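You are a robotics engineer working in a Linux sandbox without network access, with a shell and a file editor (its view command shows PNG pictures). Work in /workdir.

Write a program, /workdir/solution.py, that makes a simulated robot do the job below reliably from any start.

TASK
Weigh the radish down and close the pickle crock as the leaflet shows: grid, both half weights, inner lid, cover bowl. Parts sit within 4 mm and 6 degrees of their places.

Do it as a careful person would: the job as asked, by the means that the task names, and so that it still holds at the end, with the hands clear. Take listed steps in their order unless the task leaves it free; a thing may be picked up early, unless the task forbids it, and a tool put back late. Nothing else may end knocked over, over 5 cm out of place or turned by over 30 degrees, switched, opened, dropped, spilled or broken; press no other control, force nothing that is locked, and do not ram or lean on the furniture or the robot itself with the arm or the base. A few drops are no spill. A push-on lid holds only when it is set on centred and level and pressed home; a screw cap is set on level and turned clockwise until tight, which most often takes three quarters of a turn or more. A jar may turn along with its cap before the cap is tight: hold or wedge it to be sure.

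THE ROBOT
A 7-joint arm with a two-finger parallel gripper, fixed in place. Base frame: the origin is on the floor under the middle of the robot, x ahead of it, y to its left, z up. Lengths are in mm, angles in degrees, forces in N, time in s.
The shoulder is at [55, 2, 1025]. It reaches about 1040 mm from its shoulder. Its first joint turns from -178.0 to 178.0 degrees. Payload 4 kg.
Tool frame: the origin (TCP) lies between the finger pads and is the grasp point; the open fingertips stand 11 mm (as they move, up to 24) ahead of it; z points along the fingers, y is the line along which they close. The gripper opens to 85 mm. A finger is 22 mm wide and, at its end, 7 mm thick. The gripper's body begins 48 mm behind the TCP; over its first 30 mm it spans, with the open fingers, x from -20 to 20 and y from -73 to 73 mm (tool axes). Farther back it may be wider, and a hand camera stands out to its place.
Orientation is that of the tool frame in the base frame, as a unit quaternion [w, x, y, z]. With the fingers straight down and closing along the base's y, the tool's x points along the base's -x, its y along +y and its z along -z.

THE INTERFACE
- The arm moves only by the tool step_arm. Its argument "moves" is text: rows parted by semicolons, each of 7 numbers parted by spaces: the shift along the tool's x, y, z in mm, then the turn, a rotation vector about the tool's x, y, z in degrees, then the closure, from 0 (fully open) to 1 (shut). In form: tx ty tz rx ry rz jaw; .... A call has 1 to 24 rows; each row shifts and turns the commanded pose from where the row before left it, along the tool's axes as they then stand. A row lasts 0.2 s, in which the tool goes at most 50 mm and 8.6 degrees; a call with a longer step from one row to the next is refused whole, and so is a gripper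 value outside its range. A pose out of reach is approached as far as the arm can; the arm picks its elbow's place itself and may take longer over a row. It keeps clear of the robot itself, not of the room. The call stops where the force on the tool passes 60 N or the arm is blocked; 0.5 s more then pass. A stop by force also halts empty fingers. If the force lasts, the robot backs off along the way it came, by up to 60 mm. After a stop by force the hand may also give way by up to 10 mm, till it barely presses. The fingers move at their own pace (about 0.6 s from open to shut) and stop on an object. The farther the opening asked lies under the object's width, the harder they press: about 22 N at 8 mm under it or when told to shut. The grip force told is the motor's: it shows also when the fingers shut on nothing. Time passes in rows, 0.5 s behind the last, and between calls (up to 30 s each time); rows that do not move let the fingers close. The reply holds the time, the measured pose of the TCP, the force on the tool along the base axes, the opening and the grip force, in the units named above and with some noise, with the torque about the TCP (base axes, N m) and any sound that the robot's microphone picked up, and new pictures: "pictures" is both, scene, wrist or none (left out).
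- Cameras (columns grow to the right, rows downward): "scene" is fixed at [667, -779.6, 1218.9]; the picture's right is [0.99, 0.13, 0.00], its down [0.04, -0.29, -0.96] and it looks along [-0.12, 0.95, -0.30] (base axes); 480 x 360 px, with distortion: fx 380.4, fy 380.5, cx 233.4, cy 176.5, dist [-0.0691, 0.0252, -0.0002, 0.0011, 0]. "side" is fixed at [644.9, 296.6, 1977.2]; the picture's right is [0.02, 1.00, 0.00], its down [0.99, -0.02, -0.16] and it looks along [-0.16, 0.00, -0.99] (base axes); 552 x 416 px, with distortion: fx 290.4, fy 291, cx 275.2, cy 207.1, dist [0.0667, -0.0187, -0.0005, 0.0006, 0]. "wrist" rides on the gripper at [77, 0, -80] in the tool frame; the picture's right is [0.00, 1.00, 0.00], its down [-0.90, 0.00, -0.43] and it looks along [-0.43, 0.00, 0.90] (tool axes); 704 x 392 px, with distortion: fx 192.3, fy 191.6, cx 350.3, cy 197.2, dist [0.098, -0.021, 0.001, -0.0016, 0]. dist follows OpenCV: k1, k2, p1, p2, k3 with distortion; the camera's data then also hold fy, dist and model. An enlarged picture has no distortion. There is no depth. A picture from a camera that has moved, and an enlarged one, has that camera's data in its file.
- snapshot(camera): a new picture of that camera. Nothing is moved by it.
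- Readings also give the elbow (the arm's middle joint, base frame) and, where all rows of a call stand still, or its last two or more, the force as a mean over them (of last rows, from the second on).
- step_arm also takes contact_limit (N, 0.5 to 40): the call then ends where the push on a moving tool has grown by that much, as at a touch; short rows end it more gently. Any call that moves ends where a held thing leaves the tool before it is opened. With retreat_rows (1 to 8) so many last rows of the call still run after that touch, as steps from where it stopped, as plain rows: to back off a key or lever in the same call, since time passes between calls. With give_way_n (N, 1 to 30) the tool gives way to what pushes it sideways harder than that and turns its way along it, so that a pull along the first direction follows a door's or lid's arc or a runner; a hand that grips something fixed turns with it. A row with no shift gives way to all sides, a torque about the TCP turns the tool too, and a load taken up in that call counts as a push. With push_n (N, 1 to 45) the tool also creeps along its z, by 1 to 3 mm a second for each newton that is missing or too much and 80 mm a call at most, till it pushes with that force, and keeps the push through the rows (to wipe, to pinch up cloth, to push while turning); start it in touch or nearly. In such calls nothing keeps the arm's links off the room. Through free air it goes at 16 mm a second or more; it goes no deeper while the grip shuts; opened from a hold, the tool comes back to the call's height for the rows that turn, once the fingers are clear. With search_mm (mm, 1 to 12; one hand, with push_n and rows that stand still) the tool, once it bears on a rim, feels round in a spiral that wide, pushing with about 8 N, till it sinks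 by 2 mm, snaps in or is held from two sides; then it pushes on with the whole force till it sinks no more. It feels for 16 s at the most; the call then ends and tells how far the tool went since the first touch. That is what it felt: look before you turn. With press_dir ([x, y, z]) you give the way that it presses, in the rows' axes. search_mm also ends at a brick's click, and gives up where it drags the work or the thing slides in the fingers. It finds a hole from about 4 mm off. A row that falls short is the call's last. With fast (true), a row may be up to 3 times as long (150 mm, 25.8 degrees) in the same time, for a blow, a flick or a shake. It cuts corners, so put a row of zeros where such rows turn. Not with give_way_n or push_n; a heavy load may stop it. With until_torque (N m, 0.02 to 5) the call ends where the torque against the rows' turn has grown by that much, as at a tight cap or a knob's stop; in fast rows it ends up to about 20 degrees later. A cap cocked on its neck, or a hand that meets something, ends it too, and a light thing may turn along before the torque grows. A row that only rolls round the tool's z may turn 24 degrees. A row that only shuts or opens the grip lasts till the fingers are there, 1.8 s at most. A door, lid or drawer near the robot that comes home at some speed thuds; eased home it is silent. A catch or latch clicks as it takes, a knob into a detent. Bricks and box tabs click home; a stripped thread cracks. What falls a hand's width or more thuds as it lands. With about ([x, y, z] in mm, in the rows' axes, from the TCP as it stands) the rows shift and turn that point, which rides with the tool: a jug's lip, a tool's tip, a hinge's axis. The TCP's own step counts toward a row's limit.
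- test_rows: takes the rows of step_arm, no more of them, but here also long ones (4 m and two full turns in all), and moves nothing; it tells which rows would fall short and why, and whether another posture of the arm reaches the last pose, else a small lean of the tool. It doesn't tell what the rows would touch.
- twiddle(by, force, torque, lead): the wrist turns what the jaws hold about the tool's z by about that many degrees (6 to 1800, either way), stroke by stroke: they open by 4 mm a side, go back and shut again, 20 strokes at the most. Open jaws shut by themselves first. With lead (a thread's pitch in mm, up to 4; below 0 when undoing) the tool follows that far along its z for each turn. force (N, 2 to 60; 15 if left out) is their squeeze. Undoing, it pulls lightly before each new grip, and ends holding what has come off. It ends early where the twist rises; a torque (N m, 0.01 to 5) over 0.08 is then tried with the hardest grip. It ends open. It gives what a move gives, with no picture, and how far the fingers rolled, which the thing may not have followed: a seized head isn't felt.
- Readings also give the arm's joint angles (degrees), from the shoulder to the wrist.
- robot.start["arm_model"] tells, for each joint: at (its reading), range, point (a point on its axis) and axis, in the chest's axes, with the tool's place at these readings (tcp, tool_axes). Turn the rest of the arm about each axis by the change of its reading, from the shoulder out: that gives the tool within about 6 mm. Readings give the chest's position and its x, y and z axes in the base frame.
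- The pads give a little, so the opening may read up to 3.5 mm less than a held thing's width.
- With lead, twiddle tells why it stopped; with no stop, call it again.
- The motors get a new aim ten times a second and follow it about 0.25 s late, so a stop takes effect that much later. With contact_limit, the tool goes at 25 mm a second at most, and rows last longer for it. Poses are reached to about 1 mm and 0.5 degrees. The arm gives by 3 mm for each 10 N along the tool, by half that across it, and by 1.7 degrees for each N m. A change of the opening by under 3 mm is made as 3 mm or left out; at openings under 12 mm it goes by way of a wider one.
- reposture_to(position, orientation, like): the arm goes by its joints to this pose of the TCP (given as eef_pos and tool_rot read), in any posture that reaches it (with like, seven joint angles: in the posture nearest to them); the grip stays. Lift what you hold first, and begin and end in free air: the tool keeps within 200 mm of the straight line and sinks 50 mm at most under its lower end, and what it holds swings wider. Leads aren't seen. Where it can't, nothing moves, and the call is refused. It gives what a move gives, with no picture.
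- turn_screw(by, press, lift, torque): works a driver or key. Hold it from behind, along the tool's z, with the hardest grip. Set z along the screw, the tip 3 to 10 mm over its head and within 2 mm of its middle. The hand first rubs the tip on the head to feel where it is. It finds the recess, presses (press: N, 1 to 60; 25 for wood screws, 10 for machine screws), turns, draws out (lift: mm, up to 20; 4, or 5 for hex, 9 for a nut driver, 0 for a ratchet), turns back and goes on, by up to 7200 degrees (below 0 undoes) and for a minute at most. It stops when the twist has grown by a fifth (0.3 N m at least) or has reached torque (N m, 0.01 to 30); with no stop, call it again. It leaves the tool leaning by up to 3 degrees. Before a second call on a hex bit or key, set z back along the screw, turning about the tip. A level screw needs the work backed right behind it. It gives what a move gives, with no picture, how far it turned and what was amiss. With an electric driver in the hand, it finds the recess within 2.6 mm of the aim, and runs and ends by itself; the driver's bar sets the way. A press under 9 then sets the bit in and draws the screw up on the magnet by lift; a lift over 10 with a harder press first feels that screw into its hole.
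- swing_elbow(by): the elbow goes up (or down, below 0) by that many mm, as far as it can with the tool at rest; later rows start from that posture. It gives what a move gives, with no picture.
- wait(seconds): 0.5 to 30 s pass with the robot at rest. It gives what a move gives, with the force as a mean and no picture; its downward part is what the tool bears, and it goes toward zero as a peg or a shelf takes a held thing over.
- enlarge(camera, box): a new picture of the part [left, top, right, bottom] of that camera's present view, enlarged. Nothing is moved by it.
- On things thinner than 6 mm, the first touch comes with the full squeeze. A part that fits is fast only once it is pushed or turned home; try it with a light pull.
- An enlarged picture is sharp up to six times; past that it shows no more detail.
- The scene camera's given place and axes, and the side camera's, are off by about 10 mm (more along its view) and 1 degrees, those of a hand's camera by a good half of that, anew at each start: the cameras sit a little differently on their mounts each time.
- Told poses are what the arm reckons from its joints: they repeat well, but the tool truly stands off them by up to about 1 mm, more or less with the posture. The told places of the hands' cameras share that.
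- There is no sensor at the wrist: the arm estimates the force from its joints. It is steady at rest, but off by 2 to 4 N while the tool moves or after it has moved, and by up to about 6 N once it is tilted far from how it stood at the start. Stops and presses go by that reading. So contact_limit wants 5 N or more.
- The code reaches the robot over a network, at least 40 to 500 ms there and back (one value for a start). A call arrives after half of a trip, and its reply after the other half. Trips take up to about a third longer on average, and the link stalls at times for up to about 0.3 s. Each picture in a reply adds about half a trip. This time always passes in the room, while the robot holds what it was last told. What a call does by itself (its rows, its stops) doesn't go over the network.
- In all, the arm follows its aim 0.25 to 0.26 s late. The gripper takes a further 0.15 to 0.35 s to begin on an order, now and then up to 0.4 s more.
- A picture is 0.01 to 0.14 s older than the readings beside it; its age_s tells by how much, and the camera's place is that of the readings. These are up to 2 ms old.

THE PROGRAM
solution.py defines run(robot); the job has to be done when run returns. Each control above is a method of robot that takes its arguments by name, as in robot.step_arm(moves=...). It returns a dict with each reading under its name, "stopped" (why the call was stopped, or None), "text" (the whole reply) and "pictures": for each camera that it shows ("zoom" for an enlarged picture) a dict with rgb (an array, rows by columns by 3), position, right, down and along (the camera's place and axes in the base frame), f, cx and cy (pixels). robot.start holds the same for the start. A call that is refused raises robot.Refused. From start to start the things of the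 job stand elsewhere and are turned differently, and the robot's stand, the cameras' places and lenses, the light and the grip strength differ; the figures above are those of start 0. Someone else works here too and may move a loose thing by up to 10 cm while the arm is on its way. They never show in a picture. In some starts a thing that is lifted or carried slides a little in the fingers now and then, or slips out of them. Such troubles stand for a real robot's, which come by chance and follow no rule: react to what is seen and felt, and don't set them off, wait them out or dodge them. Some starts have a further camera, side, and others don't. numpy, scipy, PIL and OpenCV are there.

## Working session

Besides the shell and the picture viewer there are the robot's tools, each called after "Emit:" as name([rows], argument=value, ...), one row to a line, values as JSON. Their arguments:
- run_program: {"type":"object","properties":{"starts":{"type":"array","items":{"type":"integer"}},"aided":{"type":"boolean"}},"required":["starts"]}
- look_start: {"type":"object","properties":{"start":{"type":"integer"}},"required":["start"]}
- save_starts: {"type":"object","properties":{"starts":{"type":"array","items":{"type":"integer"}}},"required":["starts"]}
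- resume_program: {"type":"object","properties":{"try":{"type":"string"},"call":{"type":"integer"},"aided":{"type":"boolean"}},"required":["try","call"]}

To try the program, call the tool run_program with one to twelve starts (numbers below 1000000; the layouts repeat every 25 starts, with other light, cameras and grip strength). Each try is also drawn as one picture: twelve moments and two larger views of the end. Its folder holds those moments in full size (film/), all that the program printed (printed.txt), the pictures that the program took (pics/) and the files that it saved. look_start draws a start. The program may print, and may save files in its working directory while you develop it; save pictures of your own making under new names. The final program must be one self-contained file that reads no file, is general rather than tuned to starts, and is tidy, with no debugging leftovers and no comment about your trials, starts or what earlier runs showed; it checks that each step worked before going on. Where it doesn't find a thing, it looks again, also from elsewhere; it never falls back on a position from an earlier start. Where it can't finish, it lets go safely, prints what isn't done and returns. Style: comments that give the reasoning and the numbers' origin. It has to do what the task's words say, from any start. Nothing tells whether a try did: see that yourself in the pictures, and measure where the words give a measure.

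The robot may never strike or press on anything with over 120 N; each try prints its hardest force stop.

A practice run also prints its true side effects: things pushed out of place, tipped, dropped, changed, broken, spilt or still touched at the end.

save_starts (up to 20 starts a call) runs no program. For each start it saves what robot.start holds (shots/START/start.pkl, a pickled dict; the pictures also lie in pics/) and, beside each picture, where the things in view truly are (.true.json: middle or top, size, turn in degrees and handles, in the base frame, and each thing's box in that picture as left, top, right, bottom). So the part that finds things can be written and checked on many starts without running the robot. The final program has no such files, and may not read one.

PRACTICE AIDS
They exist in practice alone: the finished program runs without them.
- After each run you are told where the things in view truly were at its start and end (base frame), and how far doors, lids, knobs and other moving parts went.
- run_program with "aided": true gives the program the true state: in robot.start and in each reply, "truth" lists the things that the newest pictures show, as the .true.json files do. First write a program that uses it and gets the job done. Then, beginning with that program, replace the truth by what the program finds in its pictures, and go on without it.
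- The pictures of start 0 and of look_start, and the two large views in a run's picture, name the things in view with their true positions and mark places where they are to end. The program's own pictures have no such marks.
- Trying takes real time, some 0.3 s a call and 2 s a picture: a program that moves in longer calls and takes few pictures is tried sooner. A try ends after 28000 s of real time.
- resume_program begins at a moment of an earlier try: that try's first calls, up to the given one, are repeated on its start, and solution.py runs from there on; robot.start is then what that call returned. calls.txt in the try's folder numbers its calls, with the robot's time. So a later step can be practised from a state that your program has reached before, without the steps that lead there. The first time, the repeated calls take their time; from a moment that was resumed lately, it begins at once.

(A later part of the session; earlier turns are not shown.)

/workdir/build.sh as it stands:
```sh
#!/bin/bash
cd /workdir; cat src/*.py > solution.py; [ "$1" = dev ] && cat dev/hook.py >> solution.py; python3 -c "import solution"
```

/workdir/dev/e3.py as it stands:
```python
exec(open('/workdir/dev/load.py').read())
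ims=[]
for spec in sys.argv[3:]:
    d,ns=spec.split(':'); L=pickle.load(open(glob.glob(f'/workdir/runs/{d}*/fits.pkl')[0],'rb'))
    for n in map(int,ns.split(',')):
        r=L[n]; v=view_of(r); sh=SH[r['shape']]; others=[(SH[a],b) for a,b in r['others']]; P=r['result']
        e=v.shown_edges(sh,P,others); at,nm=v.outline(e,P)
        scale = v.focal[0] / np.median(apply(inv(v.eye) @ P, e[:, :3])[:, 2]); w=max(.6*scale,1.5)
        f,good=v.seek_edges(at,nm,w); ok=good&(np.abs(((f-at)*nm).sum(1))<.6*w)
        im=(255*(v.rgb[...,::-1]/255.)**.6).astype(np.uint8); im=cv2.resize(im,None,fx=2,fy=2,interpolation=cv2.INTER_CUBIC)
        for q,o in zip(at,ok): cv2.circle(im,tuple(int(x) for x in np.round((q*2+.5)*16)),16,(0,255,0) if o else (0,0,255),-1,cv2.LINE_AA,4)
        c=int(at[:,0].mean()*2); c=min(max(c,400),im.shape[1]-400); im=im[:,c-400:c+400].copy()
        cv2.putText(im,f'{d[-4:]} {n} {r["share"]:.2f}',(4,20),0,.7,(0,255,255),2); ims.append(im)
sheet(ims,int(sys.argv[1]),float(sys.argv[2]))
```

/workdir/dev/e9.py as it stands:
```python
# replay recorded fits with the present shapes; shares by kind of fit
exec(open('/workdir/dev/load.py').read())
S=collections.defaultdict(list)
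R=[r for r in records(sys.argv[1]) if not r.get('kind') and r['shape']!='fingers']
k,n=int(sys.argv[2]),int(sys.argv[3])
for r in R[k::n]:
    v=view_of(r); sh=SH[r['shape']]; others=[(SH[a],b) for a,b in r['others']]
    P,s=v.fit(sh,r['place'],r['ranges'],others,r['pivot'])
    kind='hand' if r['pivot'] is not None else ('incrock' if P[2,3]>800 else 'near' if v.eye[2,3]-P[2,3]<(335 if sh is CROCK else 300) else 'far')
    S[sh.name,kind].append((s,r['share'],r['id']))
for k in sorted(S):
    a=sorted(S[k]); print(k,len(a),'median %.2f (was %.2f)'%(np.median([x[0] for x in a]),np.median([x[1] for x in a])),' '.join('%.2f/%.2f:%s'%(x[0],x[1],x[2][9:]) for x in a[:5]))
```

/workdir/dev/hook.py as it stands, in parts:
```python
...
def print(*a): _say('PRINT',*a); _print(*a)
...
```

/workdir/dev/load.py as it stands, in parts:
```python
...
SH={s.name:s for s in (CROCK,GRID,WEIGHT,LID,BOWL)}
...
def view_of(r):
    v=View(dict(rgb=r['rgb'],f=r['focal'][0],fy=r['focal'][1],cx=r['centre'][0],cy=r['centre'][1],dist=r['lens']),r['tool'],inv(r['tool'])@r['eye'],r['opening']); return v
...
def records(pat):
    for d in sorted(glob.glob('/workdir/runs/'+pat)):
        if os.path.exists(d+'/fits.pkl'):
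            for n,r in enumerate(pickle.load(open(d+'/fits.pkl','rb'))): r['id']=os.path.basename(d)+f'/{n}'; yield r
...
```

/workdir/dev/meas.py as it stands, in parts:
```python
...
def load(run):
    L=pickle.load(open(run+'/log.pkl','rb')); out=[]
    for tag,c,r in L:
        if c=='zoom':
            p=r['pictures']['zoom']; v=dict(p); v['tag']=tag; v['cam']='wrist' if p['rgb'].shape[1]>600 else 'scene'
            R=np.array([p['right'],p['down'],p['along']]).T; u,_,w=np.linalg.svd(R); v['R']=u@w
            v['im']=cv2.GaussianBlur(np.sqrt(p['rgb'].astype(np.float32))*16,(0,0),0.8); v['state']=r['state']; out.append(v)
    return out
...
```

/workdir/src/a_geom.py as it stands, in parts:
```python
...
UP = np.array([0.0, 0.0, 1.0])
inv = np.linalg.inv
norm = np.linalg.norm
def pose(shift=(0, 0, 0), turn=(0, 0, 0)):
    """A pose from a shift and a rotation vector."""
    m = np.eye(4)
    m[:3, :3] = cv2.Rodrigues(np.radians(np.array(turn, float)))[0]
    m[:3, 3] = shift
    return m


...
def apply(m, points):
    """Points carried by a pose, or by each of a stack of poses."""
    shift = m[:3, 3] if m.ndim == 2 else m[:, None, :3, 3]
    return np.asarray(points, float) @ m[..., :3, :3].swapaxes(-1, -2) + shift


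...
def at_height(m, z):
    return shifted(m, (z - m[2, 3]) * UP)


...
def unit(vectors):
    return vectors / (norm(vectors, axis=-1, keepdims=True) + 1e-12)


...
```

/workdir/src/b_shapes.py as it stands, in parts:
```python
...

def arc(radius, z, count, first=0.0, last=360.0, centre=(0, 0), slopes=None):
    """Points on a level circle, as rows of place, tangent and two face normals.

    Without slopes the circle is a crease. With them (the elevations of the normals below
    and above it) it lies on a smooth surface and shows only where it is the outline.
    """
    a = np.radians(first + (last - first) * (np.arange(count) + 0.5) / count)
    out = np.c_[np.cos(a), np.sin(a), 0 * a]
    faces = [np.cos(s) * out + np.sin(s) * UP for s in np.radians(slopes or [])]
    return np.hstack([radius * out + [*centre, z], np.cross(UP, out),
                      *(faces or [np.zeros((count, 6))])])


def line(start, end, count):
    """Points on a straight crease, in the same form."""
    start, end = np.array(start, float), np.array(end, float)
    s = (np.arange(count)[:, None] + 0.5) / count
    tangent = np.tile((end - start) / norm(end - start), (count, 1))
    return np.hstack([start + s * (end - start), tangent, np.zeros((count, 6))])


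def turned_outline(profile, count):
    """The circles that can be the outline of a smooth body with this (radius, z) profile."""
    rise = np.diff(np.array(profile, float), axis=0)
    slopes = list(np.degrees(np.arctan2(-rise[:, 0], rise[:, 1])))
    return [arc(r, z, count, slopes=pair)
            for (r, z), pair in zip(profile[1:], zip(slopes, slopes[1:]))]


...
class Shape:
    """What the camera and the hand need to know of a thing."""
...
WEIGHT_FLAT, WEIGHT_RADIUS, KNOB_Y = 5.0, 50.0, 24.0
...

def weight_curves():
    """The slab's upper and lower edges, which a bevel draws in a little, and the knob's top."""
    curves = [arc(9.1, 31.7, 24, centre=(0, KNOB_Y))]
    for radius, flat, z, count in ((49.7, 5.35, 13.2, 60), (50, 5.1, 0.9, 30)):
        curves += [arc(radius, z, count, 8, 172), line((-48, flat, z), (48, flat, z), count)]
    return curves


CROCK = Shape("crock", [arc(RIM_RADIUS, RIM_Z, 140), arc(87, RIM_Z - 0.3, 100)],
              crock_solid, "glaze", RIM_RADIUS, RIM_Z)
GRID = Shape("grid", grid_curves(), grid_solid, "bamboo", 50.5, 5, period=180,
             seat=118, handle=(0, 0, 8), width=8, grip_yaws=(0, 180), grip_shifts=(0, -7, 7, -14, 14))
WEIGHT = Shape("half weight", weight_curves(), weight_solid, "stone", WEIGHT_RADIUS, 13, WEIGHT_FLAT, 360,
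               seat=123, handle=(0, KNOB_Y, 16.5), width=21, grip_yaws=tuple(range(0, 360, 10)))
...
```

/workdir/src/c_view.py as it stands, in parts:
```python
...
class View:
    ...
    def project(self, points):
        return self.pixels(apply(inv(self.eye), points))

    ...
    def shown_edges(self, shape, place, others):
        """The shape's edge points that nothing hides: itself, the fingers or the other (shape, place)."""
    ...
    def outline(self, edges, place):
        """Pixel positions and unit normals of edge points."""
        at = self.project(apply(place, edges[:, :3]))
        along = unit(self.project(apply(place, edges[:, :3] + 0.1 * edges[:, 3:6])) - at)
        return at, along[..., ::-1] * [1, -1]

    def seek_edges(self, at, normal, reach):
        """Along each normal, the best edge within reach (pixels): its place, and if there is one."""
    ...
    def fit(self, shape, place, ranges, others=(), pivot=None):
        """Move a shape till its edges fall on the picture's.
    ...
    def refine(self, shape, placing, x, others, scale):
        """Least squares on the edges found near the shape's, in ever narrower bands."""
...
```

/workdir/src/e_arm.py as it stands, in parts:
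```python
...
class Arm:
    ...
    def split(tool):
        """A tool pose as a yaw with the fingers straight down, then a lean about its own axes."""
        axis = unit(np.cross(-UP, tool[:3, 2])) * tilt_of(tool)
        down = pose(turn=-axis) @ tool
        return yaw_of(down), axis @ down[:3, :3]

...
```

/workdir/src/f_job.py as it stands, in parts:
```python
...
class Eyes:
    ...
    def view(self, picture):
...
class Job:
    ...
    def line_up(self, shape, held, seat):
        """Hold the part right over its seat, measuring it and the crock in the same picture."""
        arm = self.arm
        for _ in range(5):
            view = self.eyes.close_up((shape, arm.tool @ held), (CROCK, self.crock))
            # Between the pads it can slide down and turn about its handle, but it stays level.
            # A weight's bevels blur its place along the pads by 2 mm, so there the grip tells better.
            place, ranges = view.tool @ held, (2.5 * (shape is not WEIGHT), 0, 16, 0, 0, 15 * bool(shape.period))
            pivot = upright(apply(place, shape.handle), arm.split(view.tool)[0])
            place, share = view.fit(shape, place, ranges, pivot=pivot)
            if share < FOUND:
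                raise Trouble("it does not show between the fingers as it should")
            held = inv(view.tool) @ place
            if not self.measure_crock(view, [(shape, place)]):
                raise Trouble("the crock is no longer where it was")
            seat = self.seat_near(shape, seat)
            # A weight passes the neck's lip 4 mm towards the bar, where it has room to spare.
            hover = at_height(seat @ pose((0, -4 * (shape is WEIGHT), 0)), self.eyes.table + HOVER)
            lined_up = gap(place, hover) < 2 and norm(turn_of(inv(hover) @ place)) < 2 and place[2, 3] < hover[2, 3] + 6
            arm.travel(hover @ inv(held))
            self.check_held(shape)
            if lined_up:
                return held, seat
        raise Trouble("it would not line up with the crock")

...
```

Emit:
run_program(starts=[2023])

```text
start 2023: the program ran to its end; ended at 254 s after 122 calls; force stops 0; side effects: none; picture: runs/021_start2023/film.png
truly, at the start (base frame, mm): bamboo grid middle [398.0, 64.0, 754.0], turned 26.0 degrees; half weight middle [416.0, 278.0, 756.0], turned 150.0 degrees; half weight middle [438.0, 490.0, 756.0], turned 155.0 degrees; inner lid middle [400.0, -169.0, 755.0], turned -79.0 degrees; cover bowl middle [438.0, -389.0, 784.0], turned -70.0 degrees
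truly, at the end (base frame, mm): bamboo grid middle [580.0, 1.0, 872.0], turned 90.0 degrees; half weight middle [553.0, 1.0, 879.0], turned 89.0 degrees; half weight middle [609.0, 1.0, 879.0], turned -90.0 degrees; inner lid middle [580.0, 0.0, 916.0], turned -49.0 degrees; cover bowl middle [581.0, 0.0, 916.0], turned -10.0 degrees; pickle crock middle [580.0, 0.0, 824.0], turned -90.0 degrees
The radish is weighed down and the crock is closed.
```

Emit:
run_program(starts=[3000,3001,3002,3003,3004,3005,3006,3007,3008,3009,3010,3011])

```text
start 3000: the program ran to its end; ended at 271 s after 150 calls; force stops 0; side effects: none; picture: runs/022_start3000/film.png
truly, at the start (base frame, mm): bamboo grid middle [271.0, 277.0, 754.0], turned 91.0 degrees; half weight middle [383.0, 413.0, 756.0], turned 43.0 degrees; half weight middle [103.0, 477.0, 756.0], turned -79.0 degrees; inner lid middle [705.0, 168.0, 755.0], turned -124.0 degrees; cover bowl middle [836.0, 21.0, 784.0], turned 167.0 degrees; pickle crock middle [516.0, 304.0, 824.0], turned -45.0 degrees
truly, at the end (base frame, mm): bamboo grid middle [517.0, 304.0, 872.0], turned -45.0 degrees; half weight middle [537.0, 325.0, 879.0], turned -45.0 degrees; half weight middle [497.0, 285.0, 879.0], turned 135.0 degrees; inner lid middle [516.0, 304.0, 916.0], turned -79.0 degrees; cover bowl middle [517.0, 304.0, 916.0], turned -145.0 degrees; pickle crock middle [516.0, 304.0, 824.0], turned -45.0 degrees
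Trouble with the grid: it is no longer where it was.
Trouble with the half weight: the fingers read 0 mm, so they do not hold its handle.
The radish is weighed down and the crock is closed.

start 3001: the program ran to its end; ended at 237 s after 138 calls; force stops 0; side effects: none; picture: runs/022_start3001/film.png
truly, at the start (base frame, mm): bamboo grid middle [365.0, 351.0, 754.0], turned -65.0 degrees; half weight middle [503.0, 287.0, 756.0], turned 9.0 degrees; half weight middle [376.0, 496.0, 756.0], turned -11.0 degrees; inner lid middle [339.0, -71.0, 755.0], turned -35.0 degrees; cover bowl middle [492.0, -407.0, 784.0], turned -19.0 degrees
truly, at the end (base frame, mm): bamboo grid middle [530.0, -1.0, 872.0], turned 90.0 degrees; half weight middle [501.0, 0.0, 879.0], turned 90.0 degrees; half weight middle [559.0, 0.0, 879.0], turned -90.0 degrees; inner lid middle [530.0, 0.0, 916.0], turned -5.0 degrees; cover bowl middle [531.0, 0.0, 916.0], turned 11.0 degrees; pickle crock middle [530.0, 0.0, 824.0], turned -90.0 degrees
Trouble with the half weight: it is no longer where it was.
The radish is weighed down and the crock is closed.

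start 3002: the program ran to its end; ended at 222 s after 123 calls; force stops 0; side effects: none; picture: runs/022_start3002/film.png
truly, at the start (base frame, mm): bamboo grid middle [249.0, 444.0, 754.0], turned -25.0 degrees; half weight middle [250.0, 631.0, 756.0], turned 24.0 degrees; half weight middle [123.0, 590.0, 756.0], turned 98.0 degrees; inner lid middle [320.0, 207.0, 755.0], turned -171.0 degrees; cover bowl middle [601.0, 75.0, 784.0], turned 97.0 degrees; pickle crock middle [445.0, 375.0, 824.0], turned -45.0 degrees
truly, at the end (base frame, mm): bamboo grid middle [447.0, 375.0, 872.0], turned 135.0 degrees; half weight middle [426.0, 355.0, 879.0], turned 135.0 degrees; half weight middle [467.0, 395.0, 879.0], turned -46.0 degrees; inner lid middle [446.0, 374.0, 916.0], turned -156.0 degrees; cover bowl middle [445.0, 375.0, 916.0], turned 142.0 degrees; pickle crock middle [445.0, 375.0, 824.0], turned -45.0 degrees
The radish is weighed down and the crock is closed.

start 3003: the program ran to its end; ended at 285 s after 150 calls; force stops 0; side effects: none; picture: runs/022_start3003/film.png
truly, at the start (base frame, mm): bamboo grid middle [161.0, 485.0, 754.0], turned 114.0 degrees; half weight middle [321.0, 539.0, 756.0], turned -110.0 degrees; half weight middle [19.0, 611.0, 756.0], turned 115.0 degrees; inner lid middle [323.0, 305.0, 755.0], turned 163.0 degrees; cover bowl middle [547.0, 246.0, 784.0], turned 103.0 degrees; pickle crock middle [445.0, 445.0, 824.0], turned -45.0 degrees
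truly, at the end (base frame, mm): bamboo grid middle [445.0, 446.0, 872.0], turned 135.0 degrees; half weight middle [465.0, 467.0, 879.0], turned -46.0 degrees; half weight middle [426.0, 427.0, 879.0], turned 135.0 degrees; inner lid middle [445.0, 445.0, 916.0], turned 118.0 degrees; cover bowl middle [446.0, 446.0, 916.0], turned 118.0 degrees; pickle crock middle [445.0, 445.0, 824.0], turned -45.0 degrees
Trouble with the grid: it is no longer where it was.
Trouble with the half weight: the fingers read 0 mm, so they do not hold its handle.
The radish is weighed down and the crock is closed.

start 3004: the program ran to its end; ended at 259 s after 143 calls; force stops 0; side effects: none; picture: runs/022_start3004/film.png
truly, at the start (base frame, mm): bamboo grid middle [505.0, 185.0, 754.0], turned -77.0 degrees; half weight middle [498.0, 335.0, 756.0], turned 62.0 degrees; half weight middle [381.0, 481.0, 756.0], turned 49.0 degrees; inner lid middle [410.0, -280.0, 755.0], turned 60.0 degrees; cover bowl middle [576.0, -326.0, 784.0], turned 93.0 degrees
truly, at the end (base frame, mm): bamboo grid middle [581.0, 0.0, 872.0], turned 91.0 degrees; half weight middle [552.0, 0.0, 879.0], turned 91.0 degrees; half weight middle [610.0, 0.0, 879.0], turned -90.0 degrees; inner lid middle [580.0, 0.0, 916.0], turned 91.0 degrees; cover bowl middle [580.0, 0.0, 916.0], turned 124.0 degrees; pickle crock middle [580.0, 0.0, 824.0], turned -90.0 degrees
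Trouble with the grid: it is no longer where it was.
The half weight stopped 5 mm over its seat.
The radish is weighed down and the crock is closed.

start 3005: the program ran to its end; ended at 441 s after 183 calls; force stops 0; side effects: none; picture: runs/022_start3005/film.png
truly, at the start (base frame, mm): bamboo grid middle [517.0, 216.0, 754.0], turned -71.0 degrees; half weight middle [347.0, 34.0, 756.0], turned -164.0 degrees; half weight middle [413.0, 437.0, 756.0], turned -148.0 degrees; inner lid middle [344.0, -111.0, 755.0], turned 143.0 degrees; cover bowl middle [452.0, -319.0, 784.0], turned -125.0 degrees; pickle crock middle [530.0, 0.0, 824.0], turned -90.0 degrees
truly, at the end (base frame, mm): bamboo grid middle [530.0, 1.0, 872.0], turned -90.0 degrees; half weight middle [347.0, 34.0, 756.0], turned -164.0 degrees; half weight middle [411.0, 437.0, 756.0], turned -147.0 degrees; inner lid middle [344.0, -111.0, 755.0], turned 143.0 degrees; cover bowl middle [452.0, -319.0, 784.0], turned -125.0 degrees; pickle crock middle [530.0, 0.0, 824.0], turned -90.0 degrees
Trouble with the half weight: it does not show between the fingers as it should.
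Trouble with the half weight: it does not show between the fingers as it should.
Trouble with the half weight: it does not show between the fingers as it should.
Trouble with the half weight: it does not show between the fingers as it should.
Trouble with the half weight: it does not show between the fingers as it should.
Trouble with the half weight: it does not show between the fingers as it should.
Trouble with the half weight: it does not show between the fingers as it should.
Not done, as the half weight could not be seated. Not in place: half weight, half weight, inner lid, cover bowl.

start 3006: the program ran to its end; ended at 222 s after 123 calls; force stops 0; side effects: none; picture: runs/022_start3006/film.png
truly, at the start (base frame, mm): bamboo grid middle [446.0, 55.0, 754.0], turned 96.0 degrees; half weight middle [544.0, 196.0, 756.0], turned -78.0 degrees; half weight middle [492.0, 319.0, 756.0], turned 135.0 degrees; inner lid middle [546.0, -351.0, 755.0], turned -80.0 degrees; cover bowl middle [543.0, -583.0, 784.0], turned 68.0 degrees; pickle crock middle [480.0, -150.0, 824.0], turned -90.0 degrees
truly, at the end (base frame, mm): bamboo grid middle [481.0, -151.0, 872.0], turned -90.0 degrees; half weight middle [509.0, -150.0, 879.0], turned -90.0 degrees; half weight middle [453.0, -150.0, 879.0], turned 90.0 degrees; inner lid middle [481.0, -150.0, 916.0], turned -84.0 degrees; cover bowl middle [481.0, -150.0, 916.0], turned 99.0 degrees; pickle crock middle [480.0, -150.0, 824.0], turned -90.0 degrees
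The radish is weighed down and the crock is closed.

start 3007: the program ran to its end; ended at 258 s after 135 calls; force stops 0; side effects: none; picture: runs/022_start3007/film.png
truly, at the start (base frame, mm): bamboo grid middle [437.0, -25.0, 754.0], turned -173.0 degrees; half weight middle [661.0, 146.0, 756.0], turned 171.0 degrees; half weight middle [462.0, 246.0, 756.0], turned 113.0 degrees; inner lid middle [562.0, -223.0, 755.0], turned -178.0 degrees; cover bowl middle [492.0, -427.0, 784.0], turned 176.0 degrees
truly, at the end (base frame, mm): bamboo grid middle [629.0, 1.0, 872.0], turned 90.0 degrees; half weight middle [602.0, -1.0, 879.0], turned 90.0 degrees; half weight middle [657.0, 1.0, 879.0], turned -90.0 degrees; inner lid middle [630.0, -1.0, 916.0], turned -149.0 degrees; cover bowl middle [630.0, 0.0, 916.0], turned -153.0 degrees; pickle crock middle [630.0, 0.0, 824.0], turned -90.0 degrees
Trouble with the grid: it is no longer where it was.
The radish is weighed down and the crock is closed.

start 3008: the program ran to its end; ended at 296 s after 155 calls; force stops 0; side effects: none; picture: runs/022_start3008/film.png
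truly, at the start (base frame, mm): bamboo grid middle [293.0, -110.0, 754.0], turned -102.0 degrees; half weight middle [411.0, 145.0, 756.0], turned 150.0 degrees; half weight middle [363.0, 278.0, 756.0], turned 47.0 degrees; inner lid middle [392.0, -355.0, 755.0], turned 58.0 degrees; cover bowl middle [444.0, -530.0, 784.0], turned -97.0 degrees; pickle crock middle [480.0, -150.0, 824.0], turned -90.0 degrees; leaflet middle [695.0, 304.0, 873.0], turned -94.0 degrees
truly, at the end (base frame, mm): bamboo grid middle [481.0, -150.0, 872.0], turned -90.0 degrees; half weight middle [509.0, -150.0, 879.0], turned -91.0 degrees; half weight middle [452.0, -150.0, 879.0], turned 89.0 degrees; inner lid middle [480.0, -150.0, 916.0], turned 88.0 degrees; cover bowl middle [480.0, -149.0, 916.0], turned -68.0 degrees; pickle crock middle [480.0, -150.0, 824.0], turned -90.0 degrees
Trouble with the half weight: it is no longer where it was.
Trouble with the cover bowl: the fingers read 37 mm, so they do not hold its handle.
The radish is weighed down and the crock is closed.

start 3009: the program ran to its end; ended at 291 s after 162 calls; force stops 0; side effects: none; picture: runs/022_start3009/film.png
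truly, at the start (base frame, mm): bamboo grid middle [247.0, 359.0, 754.0], turned 79.0 degrees; half weight middle [327.0, 503.0, 756.0], turned 128.0 degrees; half weight middle [56.0, 508.0, 756.0], turned -48.0 degrees; inner lid middle [517.0, 38.0, 755.0], turned 10.0 degrees; cover bowl middle [693.0, 136.0, 784.0], turned 66.0 degrees
truly, at the end (base frame, mm): bamboo grid middle [516.0, 306.0, 872.0], turned -45.0 degrees; half weight middle [537.0, 325.0, 879.0], turned -44.0 degrees; half weight middle [497.0, 286.0, 879.0], turned 135.0 degrees; inner lid middle [516.0, 304.0, 916.0], turned 55.0 degrees; cover bowl middle [517.0, 305.0, 916.0], turned 108.0 degrees; pickle crock middle [516.0, 304.0, 824.0], turned -45.0 degrees
Trouble with the grid: the fingers read 0 mm, so they do not hold its handle.
The grid stopped 6 mm over its seat.
Trouble with the cover bowl: the fingers read 37 mm, so they do not hold its handle.
The radish is weighed down and the crock is closed.

start 3010: the program ran to its end; ended at 283 s after 138 calls; force stops 0; side effects: none; picture: runs/022_start3010/film.png
truly, at the start (base frame, mm): bamboo grid middle [271.0, 291.0, 754.0], turned 83.0 degrees; half weight middle [171.0, 549.0, 756.0], turned -12.0 degrees; half weight middle [136.0, 722.0, 756.0], turned 57.0 degrees; inner lid middle [386.0, 111.0, 755.0], turned -21.0 degrees; cover bowl middle [602.0, 11.0, 784.0], turned 122.0 degrees
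truly, at the end (base frame, mm): bamboo grid middle [410.0, 411.0, 872.0], turned 135.0 degrees; half weight middle [431.0, 431.0, 879.0], turned -46.0 degrees; half weight middle [391.0, 391.0, 879.0], turned 134.0 degrees; inner lid middle [409.0, 410.0, 916.0], turned -6.0 degrees; cover bowl middle [410.0, 411.0, 916.0], turned 164.0 degrees; pickle crock middle [410.0, 410.0, 824.0], turned -45.0 degrees
Trouble with the grid: the fingers read 0 mm, so they do not hold its handle.
The radish is weighed down and the crock is closed.

start 3011: the program ran to its end; ended at 214 s after 122 calls; force stops 0; side effects: none; picture: runs/022_start3011/film.png
truly, at the start (base frame, mm): bamboo grid middle [217.0, 399.0, 754.0], turned 73.0 degrees; half weight middle [355.0, 517.0, 756.0], turned -90.0 degrees; half weight middle [121.0, 492.0, 756.0], turned 22.0 degrees; inner lid middle [363.0, 135.0, 755.0], turned -22.0 degrees; cover bowl middle [721.0, -10.0, 784.0], turned 132.0 degrees; pickle crock middle [445.0, 375.0, 824.0], turned -45.0 degrees
truly, at the end (base frame, mm): bamboo grid middle [445.0, 374.0, 872.0], turned -45.0 degrees; half weight middle [425.0, 354.0, 879.0], turned 135.0 degrees; half weight middle [466.0, 395.0, 879.0], turned -45.0 degrees; inner lid middle [446.0, 375.0, 916.0], turned -10.0 degrees; cover bowl middle [446.0, 375.0, 916.0], turned 180.0 degrees; pickle crock middle [445.0, 375.0, 824.0], turned -45.0 degrees
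The radish is weighed down and the crock is closed.
```

```bash
cd /workdir && python3 dev/st.py '022*' | cut -c1-250; grep -E "fit.*half weight|^plan" runs/022_start3005/dev.txt | head -12 | cut -c1-150; echo; grep -hE "fit.*half weight \[.* 9[0-9][0-9]\.[0-9] *\]" runs/022_*/dev.txt | awk '{for(i=1;i<=NF;i++) if($i=="share") print $(i+1)}' | sort -n | tr '\n' ' '; grep -h "is_seated ('half" runs/022*/dev.txt | sed -E "s/.*off seat', '//" | cut -c1-28 | tr '\n' ';'; python3 dev/e3.py 2 1.1 022_start3005:$(grep -E "fit.*half weight \[.* 9[0-9][0-9]\.[0-9] *\]" runs/022_start3005/dev.txt | sed -E 's/ *fit([0-9]+).*/\1/' | head -2 | paste -sd,)
```

```text
022_start3000 T grid: it is no longer where it was. | slide0 grid -11mm -0d | SLIP weight dz61 dxy1 w0 | slide0 weight -0mm -4d | slide0 lid 3mm -0d | slide0 bowl -3mm -0d
022_start3001 T half weight: it is no longer where it was.
022_start3002 
022_start3003 T grid: it is no longer where it was. | slide0 grid -10mm -0d | SLIP weight dz60 dxy1 w0
022_start3004 T grid: it is no longer where it was. | The half weight stopped 5 mm over its seat.
022_start3005 T half weight: it does not show between the finge | T half weight: it does not show between the finge | T half weight: it does not show between the finge | T half weight: it does not show between the finge | T half weight: it does not s
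022_start3006 slide0 grid -5mm 0d | slide0 weight -0mm -5d | slide0 weight -0mm -6d
022_start3007 T grid: it is no longer where it was.
022_start3008 T half weight: it is no longer where it was. | slide0 weight -0mm -4d | SLIP bowl dz88 dxy0 w37
022_start3009 SLIP grid dz82 dxy1 w0 | The grid stopped 6 mm over its seat. | slide2 grid -5mm -0d | slide0 weight -2mm 3d | SLIP bowl dz88 dxy0 w37 | slide0 bowl -6mm 0d
022_start3010 SLIP grid dz172 dxy1 w0 | slide0 grid -3mm -0d
022_start3011 slide0 lid 4mm 0d | slide0 bowl -3mm -0d
12 {'take': 75, 'slide': 16, 'slip': 6}
plan ('grid', 'grip yaw 0 pitch 0', 'seat', '[530.8   0.9 858.1] yaw 90.0 tilt 0.0')
  fit12 half weight [397.8 461.6 740.1] yaw -147.6 tilt 0.0 share 0.90 174 moved [-1.6  3.1  0. ] [0.  0.  2.4] 0.3s 
plan ('half weight', 'grip yaw -90 pitch 0', 'seat', '[529.5   0.3 863.1] yaw 89.7 tilt 0.0')
  fit13 half weight [397.  461.2 740.1] yaw -147.6 tilt 0.0 share 0.96 174 moved [ 0.8 -0.1  0. ] [ 0.  0. -0.] 0.2s 
  fit14 half weight [531.1  -0.1 944.7] yaw 90.0 tilt 0.1 share 0.41 145 moved [0.  0.  1.8] [0.  0.  0.1] 0.1s 
  fit18 half weight [396.7 462.3 740.1] yaw -147.2 tilt 0.0 share 0.89 189 moved [-2.5  1.   0. ] [0.  0.  2.8] 0.3s 
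plan ('half weight', 'grip yaw -90 pitch 0', 'seat', '[529.1   0.4 863.1] yaw 89.7 tilt 0.0')
  fit19 half weight [396.  462.1 740.1] yaw -147.2 tilt 0.0 share 0.96 174 moved [ 0.7 -0.2  0. ] [ 0.  0. -0.] 0.1s 
  fit20 half weight [527.4  -0.1 944.5] yaw 89.7 tilt 0.3 share 0.40 146 moved [0.  0.  2.1] [-0.  0. -0.] 0.1s 
  fit24 half weight [396.4 462.1 740.1] yaw -147.3 tilt 0.0 share 0.86 189 moved [-1.1  0.7  0. ] [0.  0.  2.7] 0.2s 
plan ('half weight', 'grip yaw -90 pitch 0', 'seat', '[529.5   0.3 863.1] yaw 89.7 tilt 0.0')
  fit25 half weight [395.7 462.1 740.1] yaw -147.4 tilt 0.0 share 0.97 174 moved [ 0.6 -0.4  0. ] [ 0.   0.  -0.1] 0.1s 

0.39 0.40 0.40 0.41 0.41 0.41 0.44 0.51 0.51 0.54 0.54 0.55 0.56 0.56 0.56 0.57 0.57 0.58 0.58 0.58 0.58 0.59 0.59 0.61 0.63 0.65 0.66 0.67 0.69 0.70 0.70 0.71 0.71 0.71 0.72 0.72 0.72 0.73 0.73 0.75 0.77 0.77 0.80 0.81 0.86 0.88 0.93 0.94 [-0.3 -0.1  0. ] yaw -0.0 ti;[-0.1  0.4  0. ] yaw 0.3 til;[-0.1  0.2  0. ] yaw 0.0 til;[0.8 1.  0. ] yaw 0.2 tilt 0;[0.1 0.8 0. ] yaw 0.4 tilt 0;[ 0.3 -0.3  0. ] yaw -1.3 ti;[0.4 0.1 0. ] yaw -0.3 tilt ;[-1.1  0.3  0. ] yaw -1.0 ti;[0.5 1.9 0. ] yaw 0.3 tilt 0;[ 0.2 -0.4  0. ] yaw -2.0 ti;[0.8 0.3 0. ] yaw 0.0 tilt 0;[-0.6  0.5  0. ] yaw -1.1 ti;[-0.4  0.1  0. ] yaw 1.2 til;[-1.  -1.4  0. ] yaw -0.4 ti;[-0.   0.6  0. ] yaw -1.0 ti;[-0.4  0.4  0. ] yaw -1.7 ti;[ 0.4 -1.6  0. ] yaw -0.2 ti;[ 0.1 -0.1  0. ] yaw 2.4 til;[-0.4 -1.5  0. ] yaw 0.3 til;[ 0.1 -0.7  0. ] yaw -0.2 ti;[-0.2  0.2  0. ] yaw 0.2 til;[-0.  -0.1  0. ] yaw -0.2 ti;
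```

View /workdir/tmp/m.png

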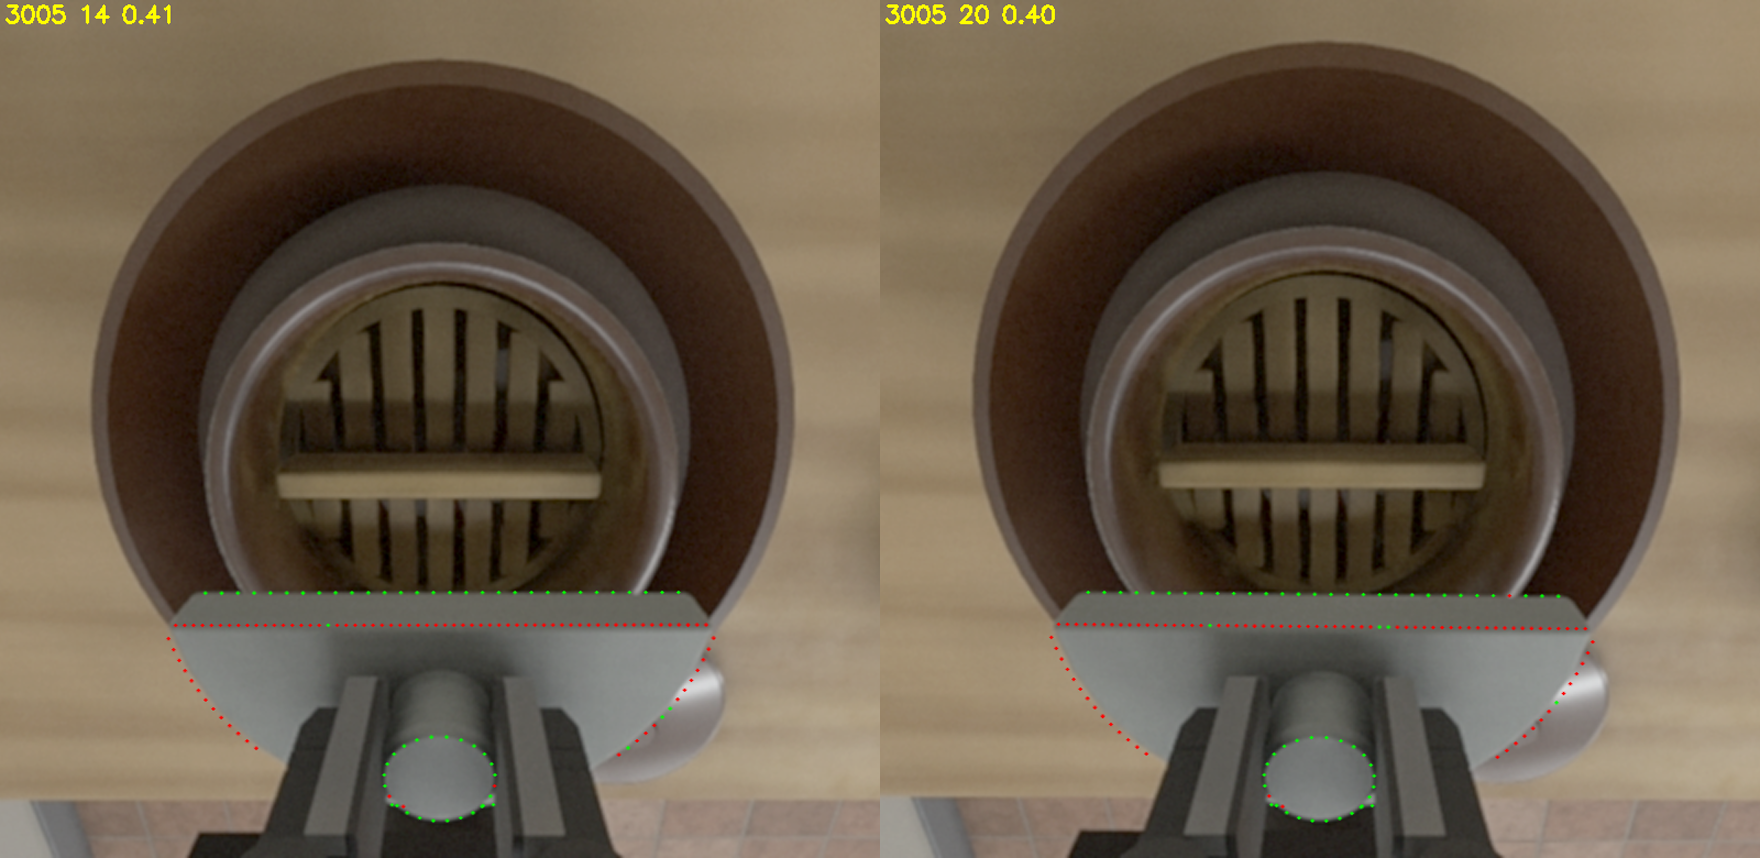

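```bash
cd /workdir && cat > dev/e12.py <<'EOF'
# weight as outline-only bevelled slab; joint refinement
exec(open('/workdir/dev/load.py').read())
R=[r for r in records('02[0-2]*') if r['shape']=='half weight' and not r.get('kind') and r['share']>.35 and (r['pivot'] is not None or r['result'][2,3]<745)]
V=[view_of(r) for r in R]; hand=[r['pivot'] is not None for r in R]; print(len(R),sum(hand))
names='R flat top ct cb kr kz ky'.split(); q=np.array([50,5,14,1.2,1.2,9.1,32,24.])
def model(q):
    Rr,flat,top,ct,cb,kr,kz,ky=q; cs=[arc(kr,kz,30,centre=(0,ky))]
    for inset,z,sl in ((cb,0,(-90,-45)),(0,cb,(-45,0)),(0,top-ct,(0,45)),(ct,top,(45,90))):
        cs.append(arc(Rr-inset,z,60,8,172,slopes=list(sl))); l=line((-47,flat+inset,z),(47,flat+inset,z),40)
        l[:,6:]=np.concatenate([[0,-np.cos(s),np.sin(s)] for s in np.radians(sl)]); cs.append(l)
    return np.vstack(cs),np.concatenate([[k]*len(c) for k,c in enumerate(cs)])
def pl(i,x): return P0[i]@pose(x[:3],(0,0,x[3]))
P0=[at_height(r['result'],r['place'][2,3]) if not h else r['result'] for r,h in zip(R,hand)]
E,grp=model(q); sh=Shape('w',[E],weight_solid); idx=[]
for r,v,P in zip(R,V,P0):
    e=v.shown_edges(sh,P,[(SH[a],b) for a,b in r['others']]); idx.append(np.array([np.abs(E-x).sum(1).argmin() for x in e]))
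X=np.zeros((len(R),4)); nq=len(q)
for it,reach in enumerate((2,1.6,1.3,1.0,.8,.8)):
    obs=[]
    for i,v in enumerate(V):
        P=pl(i,X[i]); e=model(q)[0][idx[i]]; at,n=v.outline(e,P)
        sc=v.focal[0]/np.median(apply(inv(v.eye)@P,e[:,:3])[:,2]); f,g=v.seek_edges(at,n,max(1.5,reach*sc)); obs.append((f[g],n[g],idx[i][g],sc))
    def one(M,i,x):
        f,n,ix,sc=obs[i]; m=((V[i].project(apply(pl(i,x),M[ix,:3]))-f)*n).sum(1)/sc/.3
        return np.r_[m,x[2]/(3 if hand[i] else .15)]
    for k in range(3):
        H=np.zeros((nq,nq)); g=np.zeros(nq); keep=[]; M=model(q)[0]; Ms=[model(q+.01*d)[0] for d in np.eye(nq)]
        for i in range(len(R)):
            r0=one(M,i,X[i]); w=1/(1+r0**2); w[-1:]=1
            Jq=np.array([(one(m,i,X[i])-r0)/.01 for m in Ms]).T; Jx=np.array([(one(M,i,X[i]+.01*d)-r0)/.01 for d in np.eye(4)]).T
            A=inv(Jx.T@(w[:,None]*Jx)+.01*np.eye(4)); B=Jx.T@(w[:,None]*Jq); b=Jx.T@(w*r0)
            H+=Jq.T@(w[:,None]*Jq)-B.T@A@B; g+=Jq.T@(w*r0)-B.T@A@b; keep.append((A,B,b))
        dq=-np.linalg.solve(H+np.eye(nq),g)*(it>0); q=q+dq
        for i,(A,B,b) in enumerate(keep): X[i]-=A@(b+B@dq)
    M=model(q)[0]
    print(reach,dict(zip(names,q.round(2))))
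for h in (0,1): print([(int(sum((np.abs(one(M,i,X[i])[:-1][grp[obs[i][2]]==k])<1.2).sum() for i in range(len(R)) if hand[i]==h)),int(sum((grp[idx[i]]==k).sum() for i in range(len(R)) if hand[i]==h))) for k in range(9)])
d=[]
for i,r in enumerate(R):
    if hand[i] and '022_' in r['id']: d.append(apply(inv(r['pivot'])@pl(i,X[i]),(0,q[7],16.5)))
print(np.round(d,1)[:,0]); print(np.mean(d,0),np.std(d,0))
EOF
python3 dev/e12.py
```

```text
142 67
2 {'R': 50.0, 'flat': 5.0, 'top': 14.0, 'ct': 1.2, 'cb': 1.2, 'kr': 9.1, 'kz': 32.0, 'ky': 24.0}
1.6 {'R': 49.7, 'flat': 5.01, 'top': 16.23, 'ct': 2.99, 'cb': 1.18, 'kr': 9.03, 'kz': 32.12, 'ky': 23.98}
1.3 {'R': 49.7, 'flat': 5.01, 'top': 17.83, 'ct': 4.62, 'cb': 1.13, 'kr': 9.02, 'kz': 32.07, 'ky': 23.98}
1.0 {'R': 49.7, 'flat': 5.01, 'top': 18.92, 'ct': 5.7, 'cb': 1.13, 'kr': 9.02, 'kz': 32.07, 'ky': 23.98}
0.8 {'R': 49.7, 'flat': 5.01, 'top': 19.79, 'ct': 6.58, 'cb': 1.12, 'kr': 9.02, 'kz': 32.05, 'ky': 23.98}
0.8 {'R': 49.7, 'flat': 5.01, 'top': 20.6, 'ct': 7.4, 'cb': 1.11, 'kr': 9.02, 'kz': 32.04, 'ky': 23.98}
[(1997, 2250), (0, 0), (0, 0), (396, 402), (1909, 1920), (4078, 4094), (1012, 1028), (0, 0), (0, 0)]
[(1817, 2010), (0, 0), (0, 0), (784, 801), (1945, 1960), (1678, 1806), (128, 150), (45, 60), (0, 0)]
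[ 0.6  0.6  0.4  0.7  0.5  0.7  0.1  0.5  0.3  0.5  1.3  1.3  0.7  1.   0.3  0.5  0.5  0.9  1.9  1.9  1.1  1.1 -0.6 -0.7 -0.9 -0.7 -0.6 -1.  -0.8  1.2  1.5  1.3  1.3  0.1  0.5  0.2  0.3  0.7  1.
  0.4  0.6  1.5  1.7 -0.1  0.1  1.6  1.7  0.9  1.  -0.1  0.2  0.6  0.6]
[0.58547952 0.03012904 0.68418844] [0.72563047 0.06581555 0.49935238]
```

```bash
cd /workdir && python3 - <<'EOF'
p='src/b_shapes.py'; s=open(p).read()
def rep(a,b):
    global s
    assert s.count(a)==1,a; s=s.replace(a,b)
a=s.index("def arc("); b=s.index("def turned_outline")
s=s[:a]+'''def edge_rows(points, tangents, slopes):
    """Edge points as rows of place, tangent and the normals of the faces below and above.

    Without slopes it is a crease that always shows. With them (the elevations of these
    normals) it is rounded, and shows sharply only where it is the outline.
    """
    out = np.cross(tangents, UP)
    faces = [np.cos(s) * out + np.sin(s) * UP for s in np.radians(slopes)]
    return np.hstack([points, tangents, *(faces or [np.zeros((len(points), 6))])])


def arc(radius, z, count, first=0.0, last=360.0, centre=(0, 0), slopes=()):
    a = np.radians(first + (last - first) * (np.arange(count) + 0.5) / count)
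    out = np.c_[np.cos(a), np.sin(a), 0 * a]
    return edge_rows(radius * out + [*centre, z], np.cross(UP, out), slopes)


def line(start, end, count, slopes=()):
    along, s = np.subtract(end, start), (np.arange(count)[:, None] + 0.5) / count
    return edge_rows(start + s * along, np.tile(unit(along), (count, 1)), slopes)


'''+s[b:]
a=s.index("def weight_curves"); b=s.index("CROCK = Shape")
s=s[:a]+'''def weight_curves():
    """The knob's top, and the slab's bevelled edges."""
    curves = [arc(9, 32, 30, centre=(0, KNOB_Y))]
    for z, slopes in ((1.1, (-90, 0)), (13.2, (0, 90))):
        curves += [arc(49.7, z, 60, 8, 172, slopes=slopes),
                   line((-47, WEIGHT_FLAT, z), (47, WEIGHT_FLAT, z), 40, slopes)]
    return curves


'''+s[b:]
open(p,'w').write(s)
p='src/f_job.py'; s=open(p).read()
rep('''            # A weight's bevels blur its place along the pads by 2 mm, so there the grip tells better.
            place, ranges = view.tool @ held, (2.5 * (shape is not WEIGHT), 0, 16, 0, 0, 15 * bool(shape.period))
''','''            place, ranges = view.tool @ held, (2.5, 0, 16, 0, 0, 15 * bool(shape.period))
''')
open(p,'w').write(s)
s=open('dev/e9.py').read()
rep("P,s=v.fit(sh,r['place'],r['ranges'],others,r['pivot'])","rg=r['ranges'] if r['pivot'] is None else (2.5,*r['ranges'][1:])\n    P,s=v.fit(sh,r['place'],rg,others,r['pivot'])")
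rep("r['shape']!='fingers']","r['shape']!='fingers' and sys.argv[4] in r['shape']]")
open('dev/e9.py','w').write(s)
EOF
(python3 dev/e9.py '02[0-2]*' 0 2 weight > tmp/a.txt & python3 dev/e9.py '02[0-2]*' 1 2 weight > tmp/b.txt; wait; cat tmp/a.txt tmp/b.txt); for p in grid "inner lid" "cover bowl" crock; do echo $p; grep -hE "fit.* $p \[" runs/022_*/dev.txt | awk '{for(i=1;i<=NF;i++) if($i=="share") print $(i+1)}' | sort -n | head -50 | tr '\n' ' '; echo; done
```

```text
('half weight', 'far') 17 median 0.98 (was 0.87) 0.92/0.90:3005/12 0.93/0.87:3005/48 0.95/0.86:3005/24 0.95/0.87:3005/36 0.97/0.73:3001/12
('half weight', 'hand') 34 median 0.96 (was 0.67) 0.79/0.70:3004/45 0.80/0.86:2022/46 0.83/0.54:3009/34 0.91/0.40:3005/26 0.91/0.41:3005/14
('half weight', 'incrock') 13 median 0.84 (was 0.90) 0.75/0.89:3001/21 0.79/0.92:3008/35 0.80/0.97:3000/35 0.82/0.90:3004/35 0.82/0.82:3007/45
('half weight', 'near') 22 median 0.97 (was 0.96) 0.00/0.00:2022/27 0.07/0.06:3001/24 0.15/0.17:3008/12 0.91/0.90:3004/38 0.93/0.95:3002/23
('half weight', 'far') 22 median 0.98 (was 0.89) 0.92/0.75:3004/37 0.95/0.85:3005/42 0.95/0.89:3005/30 0.96/0.94:2022/26 0.97/0.85:3009/30
('half weight', 'hand') 33 median 0.96 (was 0.65) 0.78/0.70:3004/43 0.80/0.84:2022/44 0.89/0.40:3005/20 0.89/0.56:3011/13 0.90/0.41:3005/32
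('half weight', 'incrock') 13 median 0.84 (was 0.88) 0.79/0.88:3001/35 0.81/0.76:2023/30 0.83/0.87:3011/20 0.84/0.88:3004/49 0.84/0.94:3003/49
('half weight', 'near') 17 median 0.98 (was 0.97) 0.91/0.94:3011/23 0.95/0.96:3006/23 0.95/0.98:3010/38 0.96/0.97:3001/13 0.97/0.98:3000/27
grid
0.16 0.18 0.19 0.19 0.37 0.38 0.39 0.39 0.41 0.42 0.42 0.42 0.43 0.43 0.43 0.43 0.43 0.43 0.43 0.43 0.44 0.44 0.44 0.44 0.44 0.44 0.45 0.45 0.45 0.45 0.45 0.45 0.45 0.45 0.45 0.46 0.46 0.46 0.46 0.46 0.46 0.46 0.47 0.47 0.47 0.47 0.47 0.48 0.48 0.48 
inner lid
0.81 0.82 0.83 0.84 0.84 0.85 0.85 0.86 0.87 0.87 0.87 0.88 0.88 0.88 0.88 0.89 0.89 0.89 0.90 0.90 0.90 0.91 0.91 0.91 0.91 0.92 0.92 0.93 0.93 0.93 0.93 0.94 0.94 0.94 0.95 0.95 0.95 0.95 0.95 0.96 0.96 0.96 0.97 0.97 0.97 0.97 0.97 0.98 0.98 0.98 
cover bowl
0.72 0.73 0.75 0.75 0.76 0.76 0.77 0.77 0.78 0.78 0.79 0.79 0.79 0.80 0.81 0.82 0.83 0.83 0.84 0.85 0.86 0.88 0.88 0.89 0.89 0.89 0.89 0.89 0.89 0.89 0.89 0.90 0.90 0.90 0.90 0.91 0.91 0.91 0.91 0.91 0.91 0.92 0.92 0.92 0.92 0.92 0.93 0.93 0.93 0.94 
crock
0.78 0.83 0.83 0.83 0.84 0.84 0.86 0.86 0.87 0.88 0.88 0.89 0.90 0.91 0.91 0.91 0.92 0.92 0.93 0.94 0.95 0.95 0.95 0.97 0.97 0.97 0.98 0.98 0.98 0.98 0.98 0.98 0.98 0.98 0.99 0.99 0.99 0.99 0.99 0.99 0.99 0.99 0.99 0.99 0.99 0.99 0.99 0.99 0.99 0.99 
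```

```bash
cd /workdir && cat > dev/e13.py <<'EOF'
exec(open('/workdir/dev/load.py').read())
B=Shape('g',GRID.curves[2:],grid_solid)
out=[]
for r in records('02[0-2]*'):
    if r.get('kind') or r['shape']!='grid' or r['pivot'] is not None or r['result'][2,3]<800 or len(r['others'])>1: continue
    v=view_of(r); P=r['result']; sc=v.focal[0]/norm(v.eye[:3,3]-P[:3,3])
    _,s=v.refine(B,lambda x:P@pose((x[0],x[1],0)),np.zeros(2),[(SH[a],b) for a,b in r['others']],sc); out.append((r['share'],s))
out=np.array(sorted(out)); f=out[out[:,0]<.62]; t=out[out[:,0]>=.62]
print(len(f),f.max(0),np.sort(f[:,0])[-5:],np.sort(f[:,1])[-5:]); print(len(t),np.sort(t[:,0]).round(2),np.sort(t[:,1]).round(2))
EOF
python3 dev/e13.py; ./build.sh dev
```

```text
72 [0.56329114 0.44444444] [0.53481013 0.53968254 0.54746835 0.56190476 0.56329114] [0.41111111 0.41111111 0.41666667 0.42222222 0.44444444]
14 [0.72 0.74 0.75 0.75 0.78 0.78 0.79 0.79 0.8  0.81 0.83 0.83 0.84 0.85] [0.77 0.8  0.8  0.81 0.81 0.81 0.82 0.83 0.84 0.84 0.88 0.93 0.94 0.94]
```

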